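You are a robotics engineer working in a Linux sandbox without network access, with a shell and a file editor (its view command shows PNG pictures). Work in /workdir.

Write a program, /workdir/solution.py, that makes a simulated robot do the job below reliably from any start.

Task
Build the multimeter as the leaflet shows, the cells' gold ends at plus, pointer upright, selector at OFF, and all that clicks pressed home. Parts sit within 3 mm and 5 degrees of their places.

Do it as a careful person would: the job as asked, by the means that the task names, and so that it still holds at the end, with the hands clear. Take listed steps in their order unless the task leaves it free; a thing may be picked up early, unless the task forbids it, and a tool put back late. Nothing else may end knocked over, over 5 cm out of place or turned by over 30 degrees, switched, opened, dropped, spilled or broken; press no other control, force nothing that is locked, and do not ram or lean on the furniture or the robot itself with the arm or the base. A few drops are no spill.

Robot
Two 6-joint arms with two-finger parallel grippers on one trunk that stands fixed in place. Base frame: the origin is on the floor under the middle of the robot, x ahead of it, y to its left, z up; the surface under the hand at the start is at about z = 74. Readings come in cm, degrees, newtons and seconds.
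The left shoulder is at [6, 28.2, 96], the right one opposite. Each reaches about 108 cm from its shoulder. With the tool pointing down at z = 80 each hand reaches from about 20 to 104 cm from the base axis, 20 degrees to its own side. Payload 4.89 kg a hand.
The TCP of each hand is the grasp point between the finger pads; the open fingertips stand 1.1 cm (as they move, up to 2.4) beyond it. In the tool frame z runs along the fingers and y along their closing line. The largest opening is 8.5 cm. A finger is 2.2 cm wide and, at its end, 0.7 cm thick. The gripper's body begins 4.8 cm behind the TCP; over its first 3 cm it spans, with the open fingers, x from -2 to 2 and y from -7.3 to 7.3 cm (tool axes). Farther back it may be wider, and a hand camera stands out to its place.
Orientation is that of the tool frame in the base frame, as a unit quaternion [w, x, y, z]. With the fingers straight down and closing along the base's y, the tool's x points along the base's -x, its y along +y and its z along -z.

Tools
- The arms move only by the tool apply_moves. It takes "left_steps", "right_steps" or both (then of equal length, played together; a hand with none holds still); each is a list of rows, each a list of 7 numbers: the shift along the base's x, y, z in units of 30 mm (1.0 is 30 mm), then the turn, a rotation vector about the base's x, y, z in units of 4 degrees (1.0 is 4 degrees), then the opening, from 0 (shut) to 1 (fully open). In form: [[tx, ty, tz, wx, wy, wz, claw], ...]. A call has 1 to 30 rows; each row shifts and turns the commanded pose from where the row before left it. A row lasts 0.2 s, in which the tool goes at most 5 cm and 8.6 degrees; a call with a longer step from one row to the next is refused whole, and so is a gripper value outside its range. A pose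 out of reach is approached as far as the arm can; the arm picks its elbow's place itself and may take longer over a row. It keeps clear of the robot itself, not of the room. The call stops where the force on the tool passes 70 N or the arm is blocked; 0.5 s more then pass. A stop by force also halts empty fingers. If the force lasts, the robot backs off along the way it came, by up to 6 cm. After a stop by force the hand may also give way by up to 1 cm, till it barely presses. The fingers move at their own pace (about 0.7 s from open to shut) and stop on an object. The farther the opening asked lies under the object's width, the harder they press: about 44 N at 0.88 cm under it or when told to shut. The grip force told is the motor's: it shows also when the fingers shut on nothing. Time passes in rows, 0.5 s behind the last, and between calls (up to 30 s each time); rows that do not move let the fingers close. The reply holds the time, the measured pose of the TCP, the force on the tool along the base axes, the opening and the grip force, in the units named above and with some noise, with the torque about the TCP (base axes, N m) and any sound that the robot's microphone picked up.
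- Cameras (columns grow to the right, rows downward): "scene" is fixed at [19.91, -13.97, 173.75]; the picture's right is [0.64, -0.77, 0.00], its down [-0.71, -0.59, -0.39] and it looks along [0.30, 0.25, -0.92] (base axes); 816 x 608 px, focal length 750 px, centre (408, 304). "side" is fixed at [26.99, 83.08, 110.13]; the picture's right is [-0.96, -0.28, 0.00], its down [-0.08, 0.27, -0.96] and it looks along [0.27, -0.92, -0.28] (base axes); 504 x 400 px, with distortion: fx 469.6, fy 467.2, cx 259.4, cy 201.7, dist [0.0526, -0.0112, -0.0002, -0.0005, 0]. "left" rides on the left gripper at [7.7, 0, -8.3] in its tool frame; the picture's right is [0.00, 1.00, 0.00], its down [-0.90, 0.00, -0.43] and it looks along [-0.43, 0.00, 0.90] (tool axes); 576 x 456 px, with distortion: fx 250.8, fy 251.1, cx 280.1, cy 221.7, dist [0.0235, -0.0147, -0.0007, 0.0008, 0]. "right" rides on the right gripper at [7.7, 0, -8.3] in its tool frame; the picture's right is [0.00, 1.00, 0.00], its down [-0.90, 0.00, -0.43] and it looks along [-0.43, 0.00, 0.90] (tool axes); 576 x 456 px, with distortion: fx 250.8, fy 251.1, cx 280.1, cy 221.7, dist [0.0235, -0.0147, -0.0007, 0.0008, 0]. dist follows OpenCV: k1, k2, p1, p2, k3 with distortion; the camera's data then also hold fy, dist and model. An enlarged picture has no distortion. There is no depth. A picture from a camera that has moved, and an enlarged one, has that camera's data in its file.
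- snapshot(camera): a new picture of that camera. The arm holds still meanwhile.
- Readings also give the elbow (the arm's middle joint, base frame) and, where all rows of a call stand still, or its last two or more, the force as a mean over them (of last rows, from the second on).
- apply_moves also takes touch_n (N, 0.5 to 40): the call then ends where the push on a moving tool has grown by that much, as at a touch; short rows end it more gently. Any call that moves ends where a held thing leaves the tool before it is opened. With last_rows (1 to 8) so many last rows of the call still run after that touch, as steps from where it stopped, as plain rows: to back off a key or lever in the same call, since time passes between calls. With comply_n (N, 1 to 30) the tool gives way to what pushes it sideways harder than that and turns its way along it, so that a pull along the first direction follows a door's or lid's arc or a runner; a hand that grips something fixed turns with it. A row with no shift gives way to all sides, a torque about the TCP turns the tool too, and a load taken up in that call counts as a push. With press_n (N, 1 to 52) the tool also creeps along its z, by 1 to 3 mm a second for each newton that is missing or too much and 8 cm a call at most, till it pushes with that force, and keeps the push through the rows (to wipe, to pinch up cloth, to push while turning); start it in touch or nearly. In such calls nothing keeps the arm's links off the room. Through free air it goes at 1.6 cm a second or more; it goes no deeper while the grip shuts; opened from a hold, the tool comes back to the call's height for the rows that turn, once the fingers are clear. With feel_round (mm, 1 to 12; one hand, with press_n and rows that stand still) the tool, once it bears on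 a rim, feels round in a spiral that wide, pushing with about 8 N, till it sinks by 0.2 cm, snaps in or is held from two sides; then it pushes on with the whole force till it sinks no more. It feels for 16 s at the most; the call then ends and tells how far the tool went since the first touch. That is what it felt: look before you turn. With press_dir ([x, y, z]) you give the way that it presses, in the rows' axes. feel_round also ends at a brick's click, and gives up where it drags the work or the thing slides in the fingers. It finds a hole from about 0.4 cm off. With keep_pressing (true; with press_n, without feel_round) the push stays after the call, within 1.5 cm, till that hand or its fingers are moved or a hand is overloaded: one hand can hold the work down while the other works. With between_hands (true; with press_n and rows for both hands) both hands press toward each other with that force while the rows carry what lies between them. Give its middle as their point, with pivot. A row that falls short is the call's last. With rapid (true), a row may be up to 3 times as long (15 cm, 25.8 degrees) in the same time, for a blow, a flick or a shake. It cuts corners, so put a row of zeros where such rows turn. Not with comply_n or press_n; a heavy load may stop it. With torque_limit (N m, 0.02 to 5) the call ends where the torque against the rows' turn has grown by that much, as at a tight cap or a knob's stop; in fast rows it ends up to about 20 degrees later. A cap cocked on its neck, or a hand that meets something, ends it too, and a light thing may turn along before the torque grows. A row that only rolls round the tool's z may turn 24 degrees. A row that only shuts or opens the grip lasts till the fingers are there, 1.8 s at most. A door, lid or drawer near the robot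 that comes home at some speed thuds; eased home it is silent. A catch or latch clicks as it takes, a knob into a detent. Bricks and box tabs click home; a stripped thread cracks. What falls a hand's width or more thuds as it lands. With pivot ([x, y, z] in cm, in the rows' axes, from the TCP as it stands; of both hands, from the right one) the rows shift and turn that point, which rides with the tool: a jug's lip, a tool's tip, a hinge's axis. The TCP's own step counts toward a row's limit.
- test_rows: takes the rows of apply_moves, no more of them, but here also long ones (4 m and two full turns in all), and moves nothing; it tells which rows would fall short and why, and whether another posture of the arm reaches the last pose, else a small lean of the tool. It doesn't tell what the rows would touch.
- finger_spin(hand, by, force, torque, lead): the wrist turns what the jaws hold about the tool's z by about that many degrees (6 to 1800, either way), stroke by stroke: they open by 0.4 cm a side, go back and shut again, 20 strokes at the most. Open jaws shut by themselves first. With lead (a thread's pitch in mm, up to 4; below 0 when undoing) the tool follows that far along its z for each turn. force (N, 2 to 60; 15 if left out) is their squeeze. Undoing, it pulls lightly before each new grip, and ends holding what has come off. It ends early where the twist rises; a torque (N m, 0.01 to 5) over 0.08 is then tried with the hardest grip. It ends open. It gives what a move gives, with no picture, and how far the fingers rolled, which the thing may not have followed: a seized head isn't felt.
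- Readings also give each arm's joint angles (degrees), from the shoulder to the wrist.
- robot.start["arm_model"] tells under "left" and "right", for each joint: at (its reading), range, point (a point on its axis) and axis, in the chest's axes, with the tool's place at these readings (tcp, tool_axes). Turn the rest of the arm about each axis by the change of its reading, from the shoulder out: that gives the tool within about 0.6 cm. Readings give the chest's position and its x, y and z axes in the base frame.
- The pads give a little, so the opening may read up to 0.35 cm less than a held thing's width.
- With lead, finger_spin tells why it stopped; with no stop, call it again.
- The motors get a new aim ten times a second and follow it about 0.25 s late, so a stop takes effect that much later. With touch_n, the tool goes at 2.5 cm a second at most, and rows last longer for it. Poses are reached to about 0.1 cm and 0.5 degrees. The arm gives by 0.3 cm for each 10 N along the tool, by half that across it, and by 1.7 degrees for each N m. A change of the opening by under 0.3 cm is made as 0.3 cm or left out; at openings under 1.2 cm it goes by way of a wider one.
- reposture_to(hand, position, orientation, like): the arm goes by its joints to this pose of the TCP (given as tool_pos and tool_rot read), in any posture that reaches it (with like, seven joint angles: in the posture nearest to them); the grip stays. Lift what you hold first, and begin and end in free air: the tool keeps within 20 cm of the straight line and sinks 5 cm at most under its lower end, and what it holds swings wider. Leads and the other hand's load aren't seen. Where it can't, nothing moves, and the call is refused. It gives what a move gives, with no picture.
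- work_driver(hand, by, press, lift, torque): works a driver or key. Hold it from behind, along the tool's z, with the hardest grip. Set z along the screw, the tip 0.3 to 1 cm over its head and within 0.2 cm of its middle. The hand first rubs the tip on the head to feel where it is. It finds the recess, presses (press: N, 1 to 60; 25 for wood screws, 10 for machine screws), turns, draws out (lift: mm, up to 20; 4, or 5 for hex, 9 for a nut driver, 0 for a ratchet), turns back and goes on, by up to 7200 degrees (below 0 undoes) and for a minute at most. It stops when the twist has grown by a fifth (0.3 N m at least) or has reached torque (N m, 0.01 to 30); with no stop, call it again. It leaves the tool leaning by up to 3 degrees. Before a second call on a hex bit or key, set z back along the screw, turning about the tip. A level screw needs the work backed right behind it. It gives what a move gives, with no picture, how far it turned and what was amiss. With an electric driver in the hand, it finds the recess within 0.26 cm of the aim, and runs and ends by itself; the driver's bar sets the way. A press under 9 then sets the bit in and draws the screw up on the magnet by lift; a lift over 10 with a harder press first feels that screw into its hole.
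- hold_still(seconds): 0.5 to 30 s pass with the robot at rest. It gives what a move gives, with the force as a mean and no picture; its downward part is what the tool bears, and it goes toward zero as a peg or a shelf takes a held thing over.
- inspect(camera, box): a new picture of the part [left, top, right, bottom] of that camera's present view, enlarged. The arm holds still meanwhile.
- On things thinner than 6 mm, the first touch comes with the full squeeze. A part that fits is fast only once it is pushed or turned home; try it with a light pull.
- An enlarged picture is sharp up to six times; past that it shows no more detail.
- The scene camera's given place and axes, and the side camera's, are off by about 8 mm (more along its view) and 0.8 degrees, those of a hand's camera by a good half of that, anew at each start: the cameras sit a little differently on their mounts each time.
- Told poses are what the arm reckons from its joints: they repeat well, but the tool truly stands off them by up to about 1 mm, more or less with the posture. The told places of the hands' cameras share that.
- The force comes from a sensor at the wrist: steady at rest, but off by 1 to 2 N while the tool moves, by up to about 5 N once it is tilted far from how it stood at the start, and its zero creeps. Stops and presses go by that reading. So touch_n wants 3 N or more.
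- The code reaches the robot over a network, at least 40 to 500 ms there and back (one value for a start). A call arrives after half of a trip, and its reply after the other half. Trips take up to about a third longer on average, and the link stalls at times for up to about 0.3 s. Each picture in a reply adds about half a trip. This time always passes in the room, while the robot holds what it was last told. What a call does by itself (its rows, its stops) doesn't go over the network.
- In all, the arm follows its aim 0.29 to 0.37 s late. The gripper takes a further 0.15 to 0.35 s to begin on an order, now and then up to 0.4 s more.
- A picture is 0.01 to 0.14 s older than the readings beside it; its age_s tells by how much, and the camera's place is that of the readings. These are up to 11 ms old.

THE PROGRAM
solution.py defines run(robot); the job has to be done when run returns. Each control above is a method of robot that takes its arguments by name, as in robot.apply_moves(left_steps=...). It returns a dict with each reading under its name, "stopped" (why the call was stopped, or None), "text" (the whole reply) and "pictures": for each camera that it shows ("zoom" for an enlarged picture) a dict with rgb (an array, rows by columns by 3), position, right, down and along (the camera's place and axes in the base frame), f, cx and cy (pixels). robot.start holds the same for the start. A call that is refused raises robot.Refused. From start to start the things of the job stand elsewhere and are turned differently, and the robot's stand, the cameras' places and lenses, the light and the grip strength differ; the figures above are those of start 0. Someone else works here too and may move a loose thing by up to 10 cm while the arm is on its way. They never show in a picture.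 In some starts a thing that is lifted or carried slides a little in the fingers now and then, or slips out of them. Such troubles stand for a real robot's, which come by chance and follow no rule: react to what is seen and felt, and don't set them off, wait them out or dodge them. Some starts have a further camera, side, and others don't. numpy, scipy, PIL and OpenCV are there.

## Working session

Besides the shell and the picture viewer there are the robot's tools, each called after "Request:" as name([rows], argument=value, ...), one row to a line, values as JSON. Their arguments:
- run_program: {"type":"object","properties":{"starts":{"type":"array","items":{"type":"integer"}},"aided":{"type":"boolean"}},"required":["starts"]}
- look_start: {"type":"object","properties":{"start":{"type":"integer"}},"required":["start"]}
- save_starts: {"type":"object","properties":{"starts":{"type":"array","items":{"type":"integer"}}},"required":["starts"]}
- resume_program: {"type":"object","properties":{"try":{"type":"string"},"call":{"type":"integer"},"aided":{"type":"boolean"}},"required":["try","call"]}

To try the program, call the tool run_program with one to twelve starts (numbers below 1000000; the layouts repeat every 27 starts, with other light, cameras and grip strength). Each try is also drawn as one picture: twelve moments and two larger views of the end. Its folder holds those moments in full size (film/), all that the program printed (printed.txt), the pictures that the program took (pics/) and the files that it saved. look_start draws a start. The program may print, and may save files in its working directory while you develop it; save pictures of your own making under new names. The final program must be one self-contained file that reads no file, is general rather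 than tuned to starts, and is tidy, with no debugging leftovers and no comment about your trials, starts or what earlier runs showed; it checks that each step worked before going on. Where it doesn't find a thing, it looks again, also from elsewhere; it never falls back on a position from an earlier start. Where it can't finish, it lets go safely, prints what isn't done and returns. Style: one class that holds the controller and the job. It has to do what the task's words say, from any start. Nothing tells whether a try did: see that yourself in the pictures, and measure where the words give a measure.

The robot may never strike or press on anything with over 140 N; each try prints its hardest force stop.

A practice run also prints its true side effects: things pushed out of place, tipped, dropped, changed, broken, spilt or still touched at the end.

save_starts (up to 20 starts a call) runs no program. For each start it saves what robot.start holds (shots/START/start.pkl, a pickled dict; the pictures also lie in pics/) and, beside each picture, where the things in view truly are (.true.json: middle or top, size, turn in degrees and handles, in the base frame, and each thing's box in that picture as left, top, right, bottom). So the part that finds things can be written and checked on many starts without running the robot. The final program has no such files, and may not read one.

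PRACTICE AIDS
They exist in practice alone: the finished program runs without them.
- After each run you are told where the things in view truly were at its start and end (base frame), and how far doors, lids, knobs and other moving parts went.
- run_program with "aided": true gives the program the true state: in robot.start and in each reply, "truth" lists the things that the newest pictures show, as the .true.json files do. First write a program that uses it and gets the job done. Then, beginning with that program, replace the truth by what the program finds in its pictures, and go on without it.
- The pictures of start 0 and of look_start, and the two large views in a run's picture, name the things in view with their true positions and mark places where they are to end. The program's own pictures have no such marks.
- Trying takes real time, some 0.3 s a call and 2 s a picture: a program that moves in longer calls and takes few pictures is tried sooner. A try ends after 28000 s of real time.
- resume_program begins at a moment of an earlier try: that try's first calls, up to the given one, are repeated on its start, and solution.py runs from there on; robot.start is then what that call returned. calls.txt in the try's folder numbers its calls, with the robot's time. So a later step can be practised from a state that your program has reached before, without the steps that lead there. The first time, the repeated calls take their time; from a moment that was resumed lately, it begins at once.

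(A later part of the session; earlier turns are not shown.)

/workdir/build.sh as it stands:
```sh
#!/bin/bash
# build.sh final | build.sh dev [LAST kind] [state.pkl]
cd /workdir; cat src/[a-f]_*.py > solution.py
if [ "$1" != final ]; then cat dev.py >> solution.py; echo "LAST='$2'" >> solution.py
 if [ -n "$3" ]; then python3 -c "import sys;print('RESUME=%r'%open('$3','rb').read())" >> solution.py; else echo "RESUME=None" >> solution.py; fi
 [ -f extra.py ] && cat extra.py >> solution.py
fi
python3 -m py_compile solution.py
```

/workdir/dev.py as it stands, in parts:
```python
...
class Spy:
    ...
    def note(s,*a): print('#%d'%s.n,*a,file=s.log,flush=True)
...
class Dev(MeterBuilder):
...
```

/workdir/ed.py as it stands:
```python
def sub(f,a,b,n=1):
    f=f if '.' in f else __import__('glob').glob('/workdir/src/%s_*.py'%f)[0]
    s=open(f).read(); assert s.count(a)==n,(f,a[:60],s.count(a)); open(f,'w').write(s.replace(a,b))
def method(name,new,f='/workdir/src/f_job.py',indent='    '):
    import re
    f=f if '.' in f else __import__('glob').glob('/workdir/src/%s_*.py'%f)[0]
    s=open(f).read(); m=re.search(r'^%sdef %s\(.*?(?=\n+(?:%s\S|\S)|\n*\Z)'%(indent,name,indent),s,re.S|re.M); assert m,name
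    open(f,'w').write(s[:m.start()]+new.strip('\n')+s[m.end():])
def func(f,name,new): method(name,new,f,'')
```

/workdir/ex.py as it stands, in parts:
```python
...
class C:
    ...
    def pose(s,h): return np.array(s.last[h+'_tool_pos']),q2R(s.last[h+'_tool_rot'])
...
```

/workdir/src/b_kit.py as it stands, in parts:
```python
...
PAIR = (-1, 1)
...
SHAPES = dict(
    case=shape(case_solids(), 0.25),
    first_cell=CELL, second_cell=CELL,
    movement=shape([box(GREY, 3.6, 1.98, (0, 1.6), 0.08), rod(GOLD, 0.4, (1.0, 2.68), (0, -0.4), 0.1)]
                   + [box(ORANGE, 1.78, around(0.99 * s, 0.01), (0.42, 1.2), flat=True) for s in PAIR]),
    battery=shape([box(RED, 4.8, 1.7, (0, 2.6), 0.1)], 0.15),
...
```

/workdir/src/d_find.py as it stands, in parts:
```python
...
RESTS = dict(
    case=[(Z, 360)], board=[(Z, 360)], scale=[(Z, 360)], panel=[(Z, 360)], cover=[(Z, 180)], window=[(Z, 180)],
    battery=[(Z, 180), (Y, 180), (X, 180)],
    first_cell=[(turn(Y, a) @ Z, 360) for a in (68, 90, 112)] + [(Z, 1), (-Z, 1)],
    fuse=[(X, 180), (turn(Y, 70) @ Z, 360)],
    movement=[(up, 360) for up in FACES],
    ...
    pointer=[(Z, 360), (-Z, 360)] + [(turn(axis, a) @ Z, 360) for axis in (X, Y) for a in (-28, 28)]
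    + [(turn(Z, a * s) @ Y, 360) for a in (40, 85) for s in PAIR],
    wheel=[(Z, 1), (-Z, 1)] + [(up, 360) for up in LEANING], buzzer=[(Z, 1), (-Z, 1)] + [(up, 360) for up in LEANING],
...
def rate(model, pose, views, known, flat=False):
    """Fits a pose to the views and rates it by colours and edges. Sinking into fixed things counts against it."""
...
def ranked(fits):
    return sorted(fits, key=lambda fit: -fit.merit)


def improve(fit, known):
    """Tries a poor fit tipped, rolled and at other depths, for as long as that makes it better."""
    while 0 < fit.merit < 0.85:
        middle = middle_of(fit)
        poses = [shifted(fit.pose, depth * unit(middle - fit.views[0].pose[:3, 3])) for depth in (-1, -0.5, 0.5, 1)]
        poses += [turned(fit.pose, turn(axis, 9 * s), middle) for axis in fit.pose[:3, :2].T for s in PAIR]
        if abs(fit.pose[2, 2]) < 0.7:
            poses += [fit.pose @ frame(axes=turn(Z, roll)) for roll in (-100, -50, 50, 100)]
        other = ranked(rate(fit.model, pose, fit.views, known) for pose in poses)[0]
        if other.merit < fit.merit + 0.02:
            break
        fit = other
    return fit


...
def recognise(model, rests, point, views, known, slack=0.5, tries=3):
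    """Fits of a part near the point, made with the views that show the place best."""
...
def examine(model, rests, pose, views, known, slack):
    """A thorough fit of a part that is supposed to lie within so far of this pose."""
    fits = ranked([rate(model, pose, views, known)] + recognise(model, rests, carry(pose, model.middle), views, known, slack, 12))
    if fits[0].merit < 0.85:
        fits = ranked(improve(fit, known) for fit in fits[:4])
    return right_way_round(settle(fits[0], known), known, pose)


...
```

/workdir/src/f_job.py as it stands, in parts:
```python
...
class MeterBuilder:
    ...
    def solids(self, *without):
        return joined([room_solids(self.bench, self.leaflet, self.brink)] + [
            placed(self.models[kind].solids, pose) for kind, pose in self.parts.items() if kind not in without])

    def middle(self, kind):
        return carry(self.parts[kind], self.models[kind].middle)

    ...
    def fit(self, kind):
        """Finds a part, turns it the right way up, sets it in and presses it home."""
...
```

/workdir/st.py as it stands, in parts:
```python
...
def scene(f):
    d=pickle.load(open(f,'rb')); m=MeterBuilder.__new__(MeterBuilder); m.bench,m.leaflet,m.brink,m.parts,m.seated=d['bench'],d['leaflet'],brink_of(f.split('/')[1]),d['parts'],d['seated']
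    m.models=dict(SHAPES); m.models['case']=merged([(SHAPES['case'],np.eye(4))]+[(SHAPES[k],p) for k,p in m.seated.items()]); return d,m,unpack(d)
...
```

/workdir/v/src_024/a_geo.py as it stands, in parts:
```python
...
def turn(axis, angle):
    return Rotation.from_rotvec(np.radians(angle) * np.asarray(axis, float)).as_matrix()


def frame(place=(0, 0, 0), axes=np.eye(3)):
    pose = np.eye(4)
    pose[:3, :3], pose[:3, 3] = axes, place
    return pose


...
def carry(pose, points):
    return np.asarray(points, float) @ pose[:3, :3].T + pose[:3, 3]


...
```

```bash
cd /workdir; cat src/e_plan.py; cat dev.py
```

```text
# ---------------------------------------------------------------- the arms

def arm_chain(start, side):
    model = start['arm_model'][side]
    chest = frame(start['chest position'], np.array(start['chest axes']).T)
    real = np.linalg.norm(model['axis'], axis=1) > 0.5
    return Record(real=real, at=np.array(model['at'])[real], limits=np.array(model['range'])[real],
                  points=carry(chest, model['point'])[real], axes=unit(np.array(model['axis'])[real] @ chest[:3, :3].T),
                  tool=tool_pose(start, side))


def tool_pose(readings, side):
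    return frame(readings[side + '_tool_pos'], Rotation.from_quat(np.roll(readings[side + '_tool_rot'], -1)).as_matrix())


def posture(chain, angles):
    pose, points, axes = np.eye(4), [], []
    spins = Rotation.from_rotvec(np.radians(angles - chain.at)[:, None] * chain.axes).as_matrix()
    for point, axis, spin in zip(chain.points, chain.axes, spins):
        points.append(carry(pose, point))
        axes.append(pose[:3, :3] @ axis)
        pose = pose @ frame(point - spin @ point, spin)
    return Record(angles=angles, points=np.array(points), axes=np.array(axes), tool=pose @ chain.tool)


def posture_for(chain, tool, seed=None):
    """The posture that brings the hand to this pose, well inside the joints' ranges, or None."""
    angles = np.array(chain.at if seed is None else seed)
    for _ in range(14):
        arm = posture(chain, angles)
        pointing = arm.tool[:3, 2]
        error = np.r_[tool[:3, 3] - arm.tool[:3, 3], 20 * np.cross(pointing, tool[:3, 2])]
        if np.linalg.norm(error) < 0.2:
            roll = rotation_vector(tool[:3, :3] @ arm.tool[:3, :3].T) @ arm.axes[5]
            angles[5] = (angles[5] + roll + 180) % 360 - 180
            inside = (angles > chain.limits[:, 0] + 8) & (angles < chain.limits[:, 1] - 8)
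            return posture(chain, angles) if inside.all() and angles[2] > 20 and 12 < angles[4] < 168 else None
        tipping = arm.axes[:5] - np.outer(arm.axes[:5] @ pointing, pointing)
        rates = np.hstack([np.cross(arm.axes[:5], arm.tool[:3, 3] - arm.points[:5]), 20 * tipping])
        step = np.degrees(np.linalg.solve(rates @ rates.T + np.eye(5), rates @ error))
        angles[:5] += step / max(1, np.abs(step).max() / 25)
    return None


def bones(arm):
    """The corners of an arm's middle line. The upper arm stands out sideways from the forearm."""
    base, shoulder, elbow = arm.points[:3]
    return np.array([base, shoulder, elbow + shoulder - base, *arm.points[2:5], carry(arm.tool, -24 * Z)])


def limbs(arm):
    """Rods that cover an arm from its shoulder to its wrist."""
    corners = bones(arm)
    return joined([placed(stack([rod(BLACK, thick, (-5, np.linalg.norm(b - a) + 5))]), frame(a, swing(Z, unit(b - a))))
                   for a, b, thick in zip(corners, corners[1:], (15, 14, 14, 11, 11, 11))])


def whole_arm(arm, width):
    return joined([placed(stack(gripper_solids(width) + [camera_solid()]), arm.tool), limbs(arm)])


@functools.lru_cache(None)
def probes(width, spare):
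    """Points on the gripper as it closes by so much a side on this width, and the extra room each needs."""
    tip, outer = tip_reach(width), width / 2 + spare + 0.655
    points = [skin_of(box(0, 2.2, (s * width / 2, s * outer), span), step)
              for s in PAIR for span, step in (((tip - 1.5, tip), 0.28), ((tip - 3.75, tip - 2), 0.6))]
    points += [skin_of(solid, max(0.6, 0.15 * (tip - solid.centre[2])))
               for solid in gripper_solids(width + 2 * spare)[4:] + [camera_solid()]]
    points = np.concatenate(points)
    return Record(points=points, room=np.clip(0.1 * (tip - 2 - points[:, 2]), 0, 1))


def clearance(arm, width, spare, solids, margin=0.0):
    """The least gap that an arm with its gripper leaves to the solids and to itself, less a margin round the gripper."""
    hand = probes(round(width, 2), spare)
    corners = np.vstack([bones(arm), carry(arm.tool, CAMERA)])
    spine = np.linspace(corners[:-1], corners[1:], 6, axis=1)
    itself = np.linalg.norm(spine[:2].reshape(-1, 1, 3) - spine[4:].reshape(-1, 3), axis=2).min() - 12
    close = nearby(solids, carry(arm.tool, -8 * Z), 19)
    free = gaps(close, carry(arm.tool, hand.points)).min(0, initial=9) - np.maximum(hand.room, margin)
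    links = gaps(solids, spine[2:-1].reshape(-1, 3)).min(0).reshape(4, -1).min(1) - (9, 9, 9, 6.5)
    return min(free.min(), itself, links.min())


# ---------------------------------------------------------------- choosing how to take a part

def grip(x, y, z, closing=Y, spin=0):
    """A block within a part that can be pinched. Its patch lies midway between the pads."""
    block, axes = box(0, x, y, z), swing(Y, closing)
    half, axes = np.abs(block.half @ axes), turn(Z, spin) @ axes
    patch = np.stack(np.meshgrid(*[spaced(h, max(0.08, h / 12)) for h in half * (1, 0, 1)]), -1).reshape(-1, 3)
    return Record(axes=axes, width=2 * half[1], patch=patch @ axes.T + block.centre)


def cylinder_grips(diameter, span):
    return [grip(0, diameter, span), grip(0.8 * diameter, 0.8 * diameter, span, Z)]


def block_grips(x, y, z, closings):
    return [grip(x, y, z, closing) for closing in closings]


GRIPS = dict(
    first_cell=[grip(0, 1.45, (-2.4, 2.3)), grip(0.35, 0.35, 5.0, Z)], movement=block_grips(3.6, 1.98, (0, 1.6), (X, Y)),
    battery=block_grips(4.8, 1.7, (0, 2.6), (X, Y)), board=[grip(10.4, 4.2, (0, 0.3))],
    trimmer=[grip(1.4, 1.4, (0, 1.3)), grip(0.25, 0.25, (0, 2.98), Z)] + [grip(0, 0.6, (1.3, 2.9), Y, spin) for spin in (0, 25, 65)],
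    buzzer=cylinder_grips(1.4, (0, 1.4)),
    fuse=[grip(0, 0.58, 3.1), grip(0.25, 0.25, 3.16, Z)], rotor=cylinder_grips(2.46, (0, 1.2)),
    scale=[grip(10.4, 4.4, (0, 0.25))], panel=[grip(11.7, 5.2, (0, 3.2))], window=[grip(11.7, 5.2, (0, 4.38))],
    pointer=[grip(0, 1.3, (0, 0.9), Y, spin) for spin in range(0, 180, 15)] + [grip(1, 1, (0, 0.9), Z)],
    cover=[grip(4.7, 1.2, (3.2, 4.3)), grip(11.7, 5.2, (0, 3.2))], wheel=cylinder_grips(1.7, (0, 1.4)),
    red_jack=[grip(0, 1.4, (0.7, 1.9)), grip(0.4, 0.4, (0, 1.9), Z)],
    selector=[grip(0.9, 3.15, (1.1, 2.12), X)] + [grip(0, 3.4, (0, 1.1), Y, spin) for spin in range(0, 180, 30)])
GRIPS.update(second_cell=GRIPS['first_cell'], black_jack=GRIPS['red_jack'])
# How many turns about its z leave a part as it was.
FOLDS = dict(first_cell=24, second_cell=24, fuse=24, buzzer=24, rotor=24, wheel=24, red_jack=24, black_jack=24,
             trimmer=4, battery=2, window=2, cover=2)
REVERSIBLE = ('battery', 'fuse', 'rotor')
SPARE = 0.2


def symmetries(kind):
    count = FOLDS.get(kind, 1)
    spins = [frame(axes=turn(Z, 360 / count * k)) for k in range(count)]
    upended = turned(np.eye(4), turn(X, 180), SHAPES[kind].middle[2] * Z)
    return np.array(spins + [spin @ upended for spin in spins if kind in REVERSIBLE])


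def lean_cost(axes):
    """What it costs to lean the tool and to tip its closing line."""
    lean = np.degrees(np.arccos(np.clip(-axes[..., 2, 2], -1, 1)))
    skew = np.degrees(np.arcsin(np.minimum(np.abs(axes[..., 2, 1]), 1)))
    return np.where((lean < 77) & (skew < 40), 0.4 * (lean / 70) ** 2 + 0.002 * lean + 0.5 * (skew / 30) ** 2, np.inf)


def room_cost(gap):
    return np.where(gap > 0.04, 1.2 * np.clip(1 - gap / 0.24, 0, 1) ** 2, np.inf)


def obstacles(solids):
    """What the fingers have to keep clear of. They may graze the ground and the boards on it."""
    solids = chosen(solids, ~solids.flat)
    solids.centre[(solids.tone <= WOOD) & (solids.half[:, :2].min(1) > 1.3)] -= 0.2 * Z
    return solids


def tip_gaps(solids, poses, width, spare):
    """The gap between the solids and the fingers' ends, for many poses of the tool."""
    tip, across = tip_reach(width), np.array([0, 0.5, 1]) * (spare + 0.655) + width / 2
    points = np.array([(1.1 * x, s * y, tip - z) for s in PAIR for y in across
                       for z, xs in ((0, np.linspace(-1, 1, 7)), (0.7, PAIR), (1.5, PAIR)) for x in xs])
    found = [np.zeros(0)]
    for first in range(0, len(poses), 128):
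        some = poses[first:first + 128]
        spots = (points @ some[:, :3, :3].transpose(0, 2, 1) + some[:, None, :3, 3]).reshape(-1, 3)
        middle = spots.mean(0)
        close = nearby(solids, middle, np.linalg.norm(spots - middle, axis=1).max() + 0.4)
        found.append(gaps(close, spots).min(0, initial=1).reshape(len(some), -1).min(1))
    return np.concatenate(found)


def pinches(model, grasp, axes):
    """Poses of the tool, in the part's frame and with these axes, that pinch the part firmly, with their costs.
    A part that the pads barely overlap would squirt out of them."""
    centre = grasp.patch.mean(0)
    local = (grasp.patch - centre) @ axes
    wide, deep = local[:, 0].max(), local[:, 2].max()
    depth = np.array([0.25, 0.32, 0.4, 0.48, 0.58, 0.7, 0.85, 1.0, 1.2, 1.5, 1.9])
    x, z = (v.reshape(-1, 1) for v in np.meshgrid(np.linspace(-1, 1, 15) * (wide + 0.7), depth[depth < 2 * deep + 0.75] - deep))
    inside = 0.5 - np.hypot(np.maximum(np.abs(local[:, 0] - x) - 0.6, 0), np.maximum(local[:, 2] - z + 0.5, 0))
    share, bite = np.clip(inside / 0.1, 1e-6, 1), inside.max(1)
    share /= share.sum(1, keepdims=True)
    touch = share @ local
    spread = np.sqrt(12 * np.maximum(share @ np.sum(local ** 2, 1) - np.sum(touch ** 2, 1), 0))
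    cost = (1.6 * np.maximum(0.85 - spread, 0) ** 2 + 30 * (0.5 - bite) ** 2 + 0.12 * np.abs(x[:, 0] - touch[:, 0])
            + 0.06 * np.linalg.norm(touch @ axes.T + centre - model.middle, axis=1))
    holds = np.array([frame(centre + axes @ (u, 0, v - tip_reach(grasp.width)), axes) for u, v in zip(x[:, 0], z[:, 0])])
    pads = stack(gripper_solids(grasp.width + 0.1)[:4])
    pads.half = pads.half + (0.06, 0, 0.06)
    keep = [k for k in np.flatnonzero((bite > 0.23) & (spread > 0.1)) if gaps(pads, carry(inverse(holds[k]), model.skin)).min() > 0]
    return holds[keep], cost[keep]


def plan_transfer(kind, pose, goals_for, solids, workers, limit):
    """The cheapest way for one hand to take the part from its pose to one of the goals, or None
    if all cost more than the limit. For each grip, goals_for gives the part's possible poses, their
    costs and a weight for leaning there."""
    model, starts, options = SHAPES[kind], pose @ symmetries(kind), []
    for grasp in GRIPS[kind]:
        goals, costs, weight = goals_for(grasp)
        for slant in range(0, 360, 10):
            axes = grasp.axes @ turn(Y, slant)
            leans = lean_cost(starts[:, :3, :3] @ axes), costs + weight * lean_cost(goals[:, :3, :3] @ axes)
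            options.append((sum(lean.min() for lean in leans), grasp, axes, (starts, goals), leans))
    best = Record(cost=limit)
    for bound, grasp, axes, ends, leans in sorted(options, key=lambda option: option[0]):
        if bound > best.cost - 0.15:
            break
        holds, own = pinches(model, grasp, axes)
        tables = []
        for poses, lean in zip(ends, leans):
            table = np.full((len(holds), len(poses)), np.inf)
            floor = own + sum(t.min(1) for t in tables) + (0 if tables else leans[1].min())
            rows, columns = np.nonzero(floor[:, None] + lean < best.cost)
            table[rows, columns] = lean[columns] + room_cost(tip_gaps(solids, poses[columns] @ holds[rows], grasp.width, SPARE))
            tables.append(table)
        totals = own + sum(table.min(1) for table in tables)
        for k, side, flip in itertools.product(np.argsort(totals)[:3], workers, (0, 180)):
            if totals[k] < best.cost - 0.05:
                hold = holds[k] @ frame(axes=turn(Z, flip))
                take, put = (best_stance(workers[side], poses, hold, lean, table[k], grasp.width)
                             for poses, lean, table in zip(ends, leans, tables))
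                if own[k] + take.cost + put.cost < best.cost:
                    best = Record(cost=own[k] + take.cost + put.cost, side=side, hold=hold, width=grasp.width, take=take, put=put)
    return best if best.cost < limit else None


def best_stance(worker, poses, hold, leans, bounds, width):
    """Of the part's equivalent poses, the one where the whole arm holds it most at ease.
    Stances like those already tried on this part cost extra."""
    best, chain = Record(cost=np.inf), worker.chain
    order = np.argsort(bounds + 0.02 * (poses @ hold)[:, 0, 0] + 0.02)
    for k in order[:12]:
        if bounds[k] >= best.cost - 0.03:
            continue
        arm = posture_for(chain, poses[k] @ hold)
        if arm and posture_for(chain, shifted(arm.tool, 6 * Z), arm.angles):
            gap = clearance(arm, width, SPARE, worker.solids)
            across = max(0, -arm.tool[1, 3] * np.sign(chain.points[0, 1]))
            repeats = sum(turn_between(tool, arm.tool) < 26 and np.linalg.norm((tool - arm.tool)[:3, 3]) < 9 for tool in worker.tried)
            strain = 0.15 * (arm.angles[5] / 170) ** 2 + 0.0008 * across ** 2 + (across / 26) ** 6
            cost = leans[k] + room_cost(gap) + strain + 0.2 * repeats
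            if cost < best.cost:
                best = Record(cost=cost, part=poses[k], arm=arm, gap=gap)
    return best


def plan_drag(model, pose, worker):
    """Poses in which the shut fingertips, bearing on top of a part, draw it into the open, or None."""
    skin, bulk, solids = carry(pose, model.skin[::3]), carry(pose, skin_of(model.bulk, 0.15)), worker.solids
    top = bulk[bulk[:, 2] > bulk[:, 2].max() - 0.1].mean(0)
    crests = solids.centre[:, 2] + np.sum(np.abs(solids.axes[:, 2]) * solids.half, 1)
    fences = chosen(solids, crests > skin[:, 2].min() + 0.15)

    def room(way):
        found = np.array([gaps(fences, skin + step * way).min() for step in (0.5, 1.5, 3)])
        return np.sum(np.minimum(found, 1.5) + 4 * np.minimum(found, 0))

    ways = sorted((turn(Z, heading) @ X for heading in range(0, 360, 20)), key=room, reverse=True)[:4]
    for way, ahead, yaw in itertools.product(ways, (0, 0.4, 0.8), range(-90, 90, 15)):
        path = [frame(top + (ahead + step) * way + tip_reach(0) * Z, turn(Z, yaw) @ DOWN) for step in (0, 1.5, 3)]
        if all(arm and clearance(arm, 0, 0, solids) > 0.1 for arm in (posture_for(worker.chain, tool) for tool in path)):
            return path
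    return None


def free_spot(bench, solids, near):
    """A roomy place on the mat, not far from the given point."""
    points = level_grid(bench, np.arange(-28, 29), np.arange(-15, 8), 0).reshape(-1, 3)
    standing = chosen(solids, ~solids.flat & (solids.tone > TABLE))
    room = np.min([gaps(standing, points + height * Z).min(0) for height in (0.2, 2.5)], 0)
    return points[np.argmax(np.minimum(room, 5.5) - 0.03 * np.linalg.norm(points - near, axis=1))]


def rests_at(model, spot, axes):
    """The poses, one for each heading, in which a part turned this way just clears the mat at the spot."""
    place = -axes @ model.middle * (1, 1, 0) + (0.04 - (model.skin @ axes.T)[:, 2].min()) * Z
    return [frame(spot, turn(Z, yaw)) @ frame(place, axes) for yaw in range(0, 360, 30)]

# ================================================================ development only
import pickle, time, traceback, re
np.set_printoptions(precision=2, suppress=True, linewidth=200)
NAMES={'meter case':'case','block battery':'battery','switch rotor':'rotor','scale plate':'scale','round cell':'cell','battery cover':'cover','range board':'board','meter fuse':'fuse','buzzer':'buzzer','zero trimmer':'trimmer','range panel':'panel','range selector':'selector','zero wheel':'wheel','red jack':'red_jack','black jack':'black_jack'}
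class Spy:
    def __init__(s, r): s.r=r; s.start=r.start; s.Refused=r.Refused; s.n=0; s.truth={}; s.log=open('log.txt','w'); s.last=None
    def note(s,*a): print('#%d'%s.n,*a,file=s.log,flush=True)
    def __getattr__(s, name):
        def call(**k):
            z=getattr(s.r,name)(**k); s.n+=1; s.last=z
            if z.get('truth'): s.truth=z['truth']
            if name=='test_rows':
                if 'short' in z['text']: s.note('    test',re.sub(r'row [\d, ]+ \(','(',z['text'])[:150])
            elif name!='inspect':
                o={a:b for a,b in k.items() if 'steps' not in a and a!='press_dir'}; hs=[h for h in SIDES if h+'_steps' in k] or SIDES
                extra=[re.sub('; the commanded pose.*','',l).replace('the force on the tool changed by as much as was asked','TOUCH') for l in z['text'].split('\n') if l and not re.match(r'(t:|left_|right_|chest|left joints|right joints)',l) and 'joints allow' not in l]
                if o or extra or z['stopped'] or name!='apply_moves' or not np.any(np.array(k[hs[0]+'_steps'])[:,:6]):
                    s.note('   ',o or '',*['%s %s F%s w%s/%s'%(h[0],z[h+'_tool_pos'],z[h+'_contact_force'],z[h+'_width'],z[h+'_finger_force']) for h in hs],extra or '')
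            return z
        return call
def overlay(v,items):
    im=np.clip(v.image[...,::-1],0,255); im=(255*(im/255)**.75).astype('u1').copy()
    for k,(m,T) in enumerate(items):
        S=joined([v.hand]+[placed(chosen(a.solids,~a.solids.flat),b) for j,(a,b) in enumerate(items) if j!=k])
        s=outline(m,T,v,S)
        if len(s.points)<3: continue
        o,d,px=edge_offsets(v,s,.04)
        for i,p in enumerate(pixels(v,s.points)): cv2.circle(im,(int(p[0]*8),int(p[1]*8)),6,(0,0,255) if abs(o[i])>.025+.6*px or d[i]<.1 else (0,255,0),-1,cv2.LINE_AA,3)
    return im
def rel(a,b):
    C=DEV.parts.get('case',np.eye(4))[:3,:3]; return '%s %s'%((b-a)[:3,3]@C, (rotation_vector(b[:3,:3]@a[:3,:3].T)@C).round(1))
def packed(views): return [{k:x for k,x in vars(v).items() if k not in('image','marks')} for v in views]
def keep(tag,views,items,**more):
    tag='%04d_%s_%s'%(DEV.robot.n,DEV.now,tag)
    if items is not None: cv2.imwrite(tag+'.jpg',np.hstack([cv2.resize(overlay(v,items),(576,454)) for v in views]),[1,80])
    pickle.dump(dict(views=packed(views),parts=dict(DEV.parts),seated=dict(DEV.seated),bench=DEV.bench,leaflet=DEV.leaflet,brink=DEV.brink,kind=DEV.now,truth=DEV.robot.truth,tools={h:DEV.tool(h) for h in SIDES},widths={h:DEV.width(h) for h in SIDES},**more),open(tag+'.pkl','wb'))
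_adjust,_together=adjust,fit_together
def adjust(bodies,rigs,windows,screens=None):
    before=[b.pose for b in bodies]; _adjust(bodies,rigs,windows,screens)
    if traceback.extract_stack()[-2].name=='pick':
        DEV.robot.note('  fit pick',*['[%s m%.2f n%d]'%(rel(p,b.pose),b.match,b.count) for p,b in zip(before,bodies)])
        if len(rigs)==1: keep('pick',rigs[0].views,[(b.model,b.pose) for b in bodies],before=before)
def fit_together(base,thing,views):
    out=_together(base,thing,views)
    DEV.robot.note('  fit sight',*['[%s m%.2f n%d]'%(rel(p.pose,b.pose),b.match,b.count) for p,b in zip((base,thing),out)],'off seat',rel(nearest_equivalent(DEV.now,out[0].pose@SEATS[DEV.now].pose,out[1].pose),out[1].pose))
    keep('sight',views,[(b.model,b.pose) for b in out],before=[(b.pose,b.stiffness) for b in(base,thing)],after=[b.pose for b in out]); return out
class Dev(MeterBuilder):
    now=''
    def dump(s):
        pickle.dump(dict(parts=s.parts,seated=s.seated,bench=s.bench,leaflet=s.leaflet,brink=s.brink,hands=s.hands,n=s.robot.n,clicked=s.clicked,presses=s.presses),open('state_%04d.pkl'%s.robot.n,'wb'))
    def picture(s,side,corners):
        v=super().picture(side,corners); v.jpg=cv2.imencode('.jpg',s.robot.last['pictures']['zoom']['rgb'][...,::-1],[1,96,cv2.IMWRITE_JPEG_SAMPLING_FACTOR,cv2.IMWRITE_JPEG_SAMPLING_FACTOR_444])[1]; return v
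    def get_ready(s):
        if RESUME: return
        super().get_ready(); s.robot.note('ready; bench',s.bench[:3,3],'missing',[k for k in SEATS if k not in s.parts]); s.against_truth()
    def identify(s,views,groups):
        super().identify(views,groups)
        if len(groups)>4: keep('survey',views,None)
    def take_stock(s,*a):
        old=dict(s.parts); V=super().take_stock(*a)
        s.robot.note('  STOCK',[k for k in ['case',*SEATS] if k not in s.seated and k not in s.parts],'moved',{k:(p-old[k])[:3,3] for k,p in s.parts.items() if k in old and np.linalg.norm((p-old[k])[:3,3])>.6}); return V
    def against_truth(s,only=None):
        for t in s.robot.truth.get('things',[]) if isinstance(s.robot.truth,dict) else s.robot.truth:
            k=NAMES.get(t['name']); ks=[n for n in s.parts if n==k or k=='cell' and 'cell' in n]
            if not ks or 'case' not in s.parts: continue
            k=min(ks,key=lambda n:np.linalg.norm(s.middle(n)-t['centre'])); e=carry(s.parts[k],SHAPES[k].middle)-t['centre']
            if k==only and np.abs(e).max()<3 or only is None and np.abs(e).max()>.25: s.robot.note('  truth',k,'err',e,'tilt %.0f vs %.0f'%(angle_between(s.parts[k][:3,2],Z),t['tilt']),'in case',carry(inverse(s.parts['case']),t['centre']))
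    def fit(s,kind):
        if kind in s.seated: return
        if LAST in s.seated: raise KeyboardInterrupt
        s.now=kind; s.dump(); s.robot.note('=====',kind,'t',s.readings['t'],'cpu %.0f'%time.process_time())
        try: super().fit(kind)
        except (RuntimeError,s.robot.Refused) as e:
            s.robot.note('  TROUBLE',kind,e,[f.name for f in traceback.extract_tb(e.__traceback__)][2:5]); raise
    def take_over(s,kind):
        if kind not in s.seated: super().take_over(kind)
    def clear_hands(s):
        try: super().clear_hands()
        except (RuntimeError,s.robot.Refused) as e:
            s.robot.note('  TROUBLE clearing',e,[f.name for f in traceback.extract_tb(e.__traceback__)][2:5]); raise
    def rise(s,side,height):
        if traceback.extract_stack()[-2].name=='pick': s.robot.note('  gripped, tip in part',carry(s.hands[side].load.hold,tip_reach(s.hands[side].load.width)*Z))
        super().rise(side,height)
    def push(s,side,force,**o):
        h=lambda:s.misfit(s.now,s.held_pose(side)).height if s.hands[side].load else s.tool(side)[2,3]-tip_reach(SEATS[s.now].straddle)-carry(s.parts['case'],SEATS[s.now].top)[2]
        a=h(); super().push(side,force,**o); s.robot.note('  push',s.now,'held' if s.hands[side].load else 'tips',force,'%.2f -> %.2f'%(a,h()),'CLICK' if s.clicked else '')
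    def check(s,side,kind):
        v=super().check(side,kind); s.against_truth(kind); return v
    def look_closely(s,kind,slack):
        old=s.parts[kind]; f=super().look_closely(kind,slack); v=kind in s.parts and f.merit>LIKELY
        s.robot.note('  close',kind,'moved',middle_of(f)-carry(old,f.model.middle),'tilt %.0f'%angle_between(f.pose[:3,2],Z),'merit %.2f match %.2f'%(f.merit,f.match),'' if f.flat else 'LEANS','' if v else 'NOT THERE' if kind in s.parts else 'NOT THERE, RIVAL')
        keep('close',f.views,[(f.model,f.pose)],old=old,slack=slack)
        if v: s.against_truth(kind)
        return f
    def plan(s,kind):
        p=super().plan(kind)
        if not p: s.robot.note('  plan NONE -> drag'); return p
        lean=lambda a:angle_between(a.arm.tool[:3,2],-Z)
        s.robot.note('  plan %s%.1f %s lean %.0f/%.0f gap %.2f/%.2f w%.2f'%('S' if p.final else 'R',p.cost,p.side,lean(p.take),lean(p.put),p.take.gap,p.put.gap,p.width),'tip',carry(p.hold,tip_reach(p.width)*Z)); return p
def run(robot):
    global DEV
    if RESUME:
        DEV=Dev.__new__(Dev); DEV.robot=Spy(robot); DEV.readings=robot.start; vars(DEV).update(pickle.loads(RESUME)); DEV.robot.n=DEV.n; DEV.models=dict(SHAPES)
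        DEV.models['case']=merged([(SHAPES['case'],np.eye(4))]+[(SHAPES[k],p) for k,p in DEV.seated.items()])
    else: DEV=Dev(Spy(robot))
    try: DEV.build(); DEV.robot.note('END seated',len(DEV.seated),'t',DEV.readings['t'])
    except KeyboardInterrupt: pass
    except Exception: DEV.robot.note(traceback.format_exc()); print(traceback.format_exc()[-600:])
```

View /workdir/v/a.png

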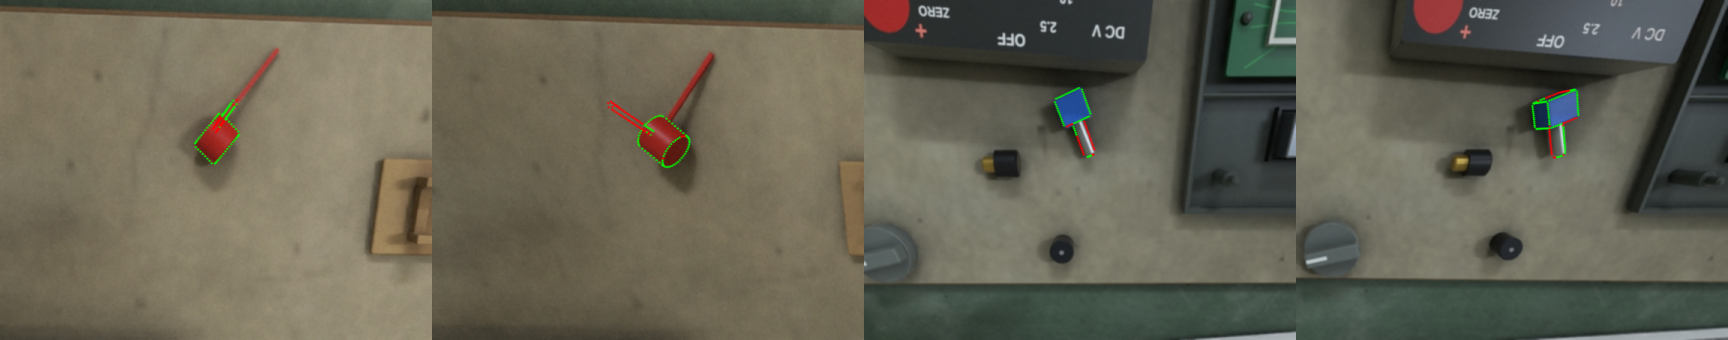

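```bash
cd /workdir; export OMP_NUM_THREADS=1; cat > t34.py <<'E'
from st import *
f=glob.glob('runs/024_start16/0504_*close.pkl')[0]
d,m,V=scene(f); k=d['kind']; known=m.solids(k); model=SHAPES[k]
fits = ranked([rate(model, d['old'], V, known)] + recognise(model, RESTS[k], carry(d['old'], model.middle), V, known, .5, 12))
for x in fits[:5]: print('%.2f/%.2f'%(x.merit,x.match),x.pose[2,:3].round(2), x.pose[:3,3].round(2))
for x in fits[:2]:
  for r in range(-150,181,30):
    y=rate(model,x.pose@frame(axes=turn(Z,r)),V,known); print(r,'%.2f/%.2f'%(y.merit,y.match),y.pose[2,:3].round(2),y.pose[:3,3].round(2))
  y=improve(x,known); print('imp %.2f/%.2f'%(y.merit,y.match),y.pose[2,:3].round(2))
E
python3 t34.py; grep -n "pointer" src/b_kit.py
```

```text
0.56/0.56 [ 0.64  0.76 -0.  ] [32.15  6.59 75.57]
0.54/0.53 [-0.63  0.78 -0.  ] [32.73  7.28 75.57]
0.54/0.56 [1.   0.09 0.  ] [32.15  6.59 75.56]
0.53/0.53 [-1.    0.09 -0.  ] [32.73  7.28 75.57]
0.31/0.26 [-0.08 -0.01  1.  ] [32.39  6.94 74.93]
-150 0.77/0.87 [-0.95 -0.32 -0.01] [32.15  6.59 75.56]
-120 0.77/0.79 [-1.    0.01 -0.  ] [32.15  6.6  75.6 ]
-90 0.72/0.68 [-0.78  0.63 -0.01] [32.14  6.59 75.57]
-60 0.76/0.70 [-0.28  0.96 -0.02] [32.14  6.59 75.56]
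-30 0.70/0.66 [0.17 0.98 0.  ] [32.15  6.59 75.56]
0 0.55/0.55 [ 0.65  0.76 -0.  ] [32.15  6.59 75.57]
30 0.52/0.55 [0.94 0.34 0.  ] [32.15  6.59 75.56]
60 0.55/0.57 [ 0.98 -0.18  0.  ] [32.15  6.59 75.56]
90 0.21/0.92 [ 0.77 -0.64  0.  ] [32.15  6.6  75.56]
120 -0.20/0.97 [ 0.34 -0.94  0.  ] [32.15  6.59 75.56]
150 -0.25/0.97 [-0.18 -0.98  0.  ] [32.15  6.59 75.56]
180 0.11/0.95 [-0.67 -0.75 -0.01] [32.15  6.59 75.56]
imp 0.76/0.69 [-0.27  0.96 -0.02]
-150 -0.34/0.84 [ 0.15 -0.99 -0.  ] [32.73  7.28 75.57]
-120 -0.22/0.85 [-0.36 -0.93 -0.  ] [32.73  7.28 75.57]
-90 0.21/0.78 [-0.78 -0.63 -0.  ] [32.73  7.28 75.57]
-60 0.55/0.56 [-0.99 -0.13 -0.  ] [32.73  7.27 75.56]
-30 0.48/0.47 [-0.93  0.37 -0.  ] [32.73  7.28 75.57]
0 0.52/0.48 [-0.63  0.78 -0.  ] [32.73  7.28 75.57]
30 0.67/0.60 [-0.17  0.99  0.  ] [32.73  7.28 75.57]
60 0.68/0.66 [ 0.38  0.93 -0.02] [32.73  7.29 75.58]
90 0.55/0.65 [ 0.84  0.54 -0.01] [32.71  7.3  75.59]
120 0.60/0.69 [ 0.98  0.21 -0.  ] [32.73  7.27 75.55]
150 0.37/0.60 [ 0.96 -0.27  0.03] [32.7   7.27 75.51]
180 -0.04/0.85 [ 0.63 -0.78 -0.  ] [32.73  7.28 75.56]
imp 0.71/0.64 [0.29 0.96 0.  ]
93:    pointer=shape([rod(RED, 1.3, (0, 0.9), bevel=0.03), box(RED, 0.15, (0, 3.3), (0.16, 0.29)), disc(RED, 0.46, -0.001)], 0.1),
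```

```bash
cd /workdir; export OMP_NUM_THREADS=1; python3 - <<'E'
from ed import *
sub('d','''        if abs(fit.pose[2, 2]) < 0.7:
            poses += [fit.pose @ frame(axes=turn(Z, roll)) for roll in (-100, -50, 50, 100)]
''','')
sub('d','for a in (40, 85) for s in PAIR]','for a in (30, 65, 99) for s in PAIR]')
sub('d','''    """A thorough fit of a part that is supposed to lie within so far of this pose."""
''','''    """A thorough fit of a part whose bulk is supposed to lie within so far of where this pose has it."""
    slack += np.linalg.norm((model.middle - model.bulk.centre)[:2])
''')
E
./build.sh dev; python3 -c "
from lib import *
print({k:round(float(np.linalg.norm((m.middle-m.bulk.centre)[:2])),2) for k,m in SHAPES.items()})"; python3 t21.py 024_16:pointer 024_1:pointer 024_5:pointer 024_6:pointer 024_7:pointer 024_11:pointer 024_15:pointer 024_17:pointer 024_18:pointer 024_20:pointer
```

```text
{'case': 0.0, 'first_cell': 0.0, 'second_cell': 0.0, 'movement': 0.0, 'battery': 0.0, 'board': 0.0, 'trimmer': 0.0, 'buzzer': 0.0, 'fuse': 0.0, 'rotor': 0.0, 'scale': 0.0, 'pointer': 1.33, 'panel': 0.0, 'window': 2.48, 'cover': 0.0, 'red_jack': 0.0, 'black_jack': 0.0, 'wheel': 0.0, 'selector': 0.0, 'bench': 11.96}
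024_16:0486 pointer m0.90/0.90 t180  truth - chg 0.00/0 1s
024_16:0504 pointer m0.96/0.95 t90  truth - chg 2.34/124 1s
024_16:0510 pointer m0.95/0.93 t90  truth - chg 0.04/2 1s
024_16:0516 pointer m0.96/0.94 t90  truth - chg 0.00/0 1s
024_16:0534 pointer m0.98/0.98 t0  truth - chg 0.00/0 1s
024_1:0559 pointer m0.97/0.99 t27 L truth - chg 0.00/0 1s
024_5:0516 pointer m0.97/0.97 t0  truth - chg 0.00/0 1s
024_6:0625 pointer m0.93/0.89 t0  truth - chg 0.00/0 1s
024_7:0624 pointer m0.90/0.80 t0  truth - chg 0.00/0 1s
024_11:0480 pointer m0.98/0.98 t0  truth - chg 0.00/0 1s
024_15:0543 pointer m0.97/0.98 t0  truth - chg 0.00/0 1s
024_17:0508 pointer m0.98/0.98 t0  truth - chg 0.00/0 1s
024_18:0513 pointer m0.98/0.97 t0  truth - chg 0.00/0 1s
024_20:0553 pointer m0.98/0.98 t0  truth - chg 0.00/0 1s
14 mean t 1.176357524735587
```

```bash
cd /workdir; export OMP_NUM_THREADS=1; python3 - <<'E'
from ed import *
sub('d','''    slack += np.linalg.norm((model.middle - model.bulk.centre)[:2])
''','''    slack += model.bulk.round * np.linalg.norm((model.middle - model.bulk.centre)[:2])
''')
E
cat > extra.py <<'E'
_plan=Dev.plan
def forced(s,kind):
    kinds=['first_cell','fuse','buzzer','red_jack','trimmer','wheel','pointer','rotor','movement','selector','battery','black_jack']
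    pick=kinds[int(s.robot.start['pictures']['left']['rgb'].sum())%len(kinds)]
    if kind==pick and not getattr(s,'dragged',0):
        s.dragged=1; s.robot.note('  plan FORCED drag',kind,s.middle(kind)); return None
    return _plan(s,kind)
Dev.plan=forced
E
./build.sh dev; python3 t21.py 024_16:504; cp -r src v/src_025
```

```text
024_16:0504 pointer m0.96/0.95 t90  truth - chg 2.34/124 1s
1 mean t 1.2594969272613525
```

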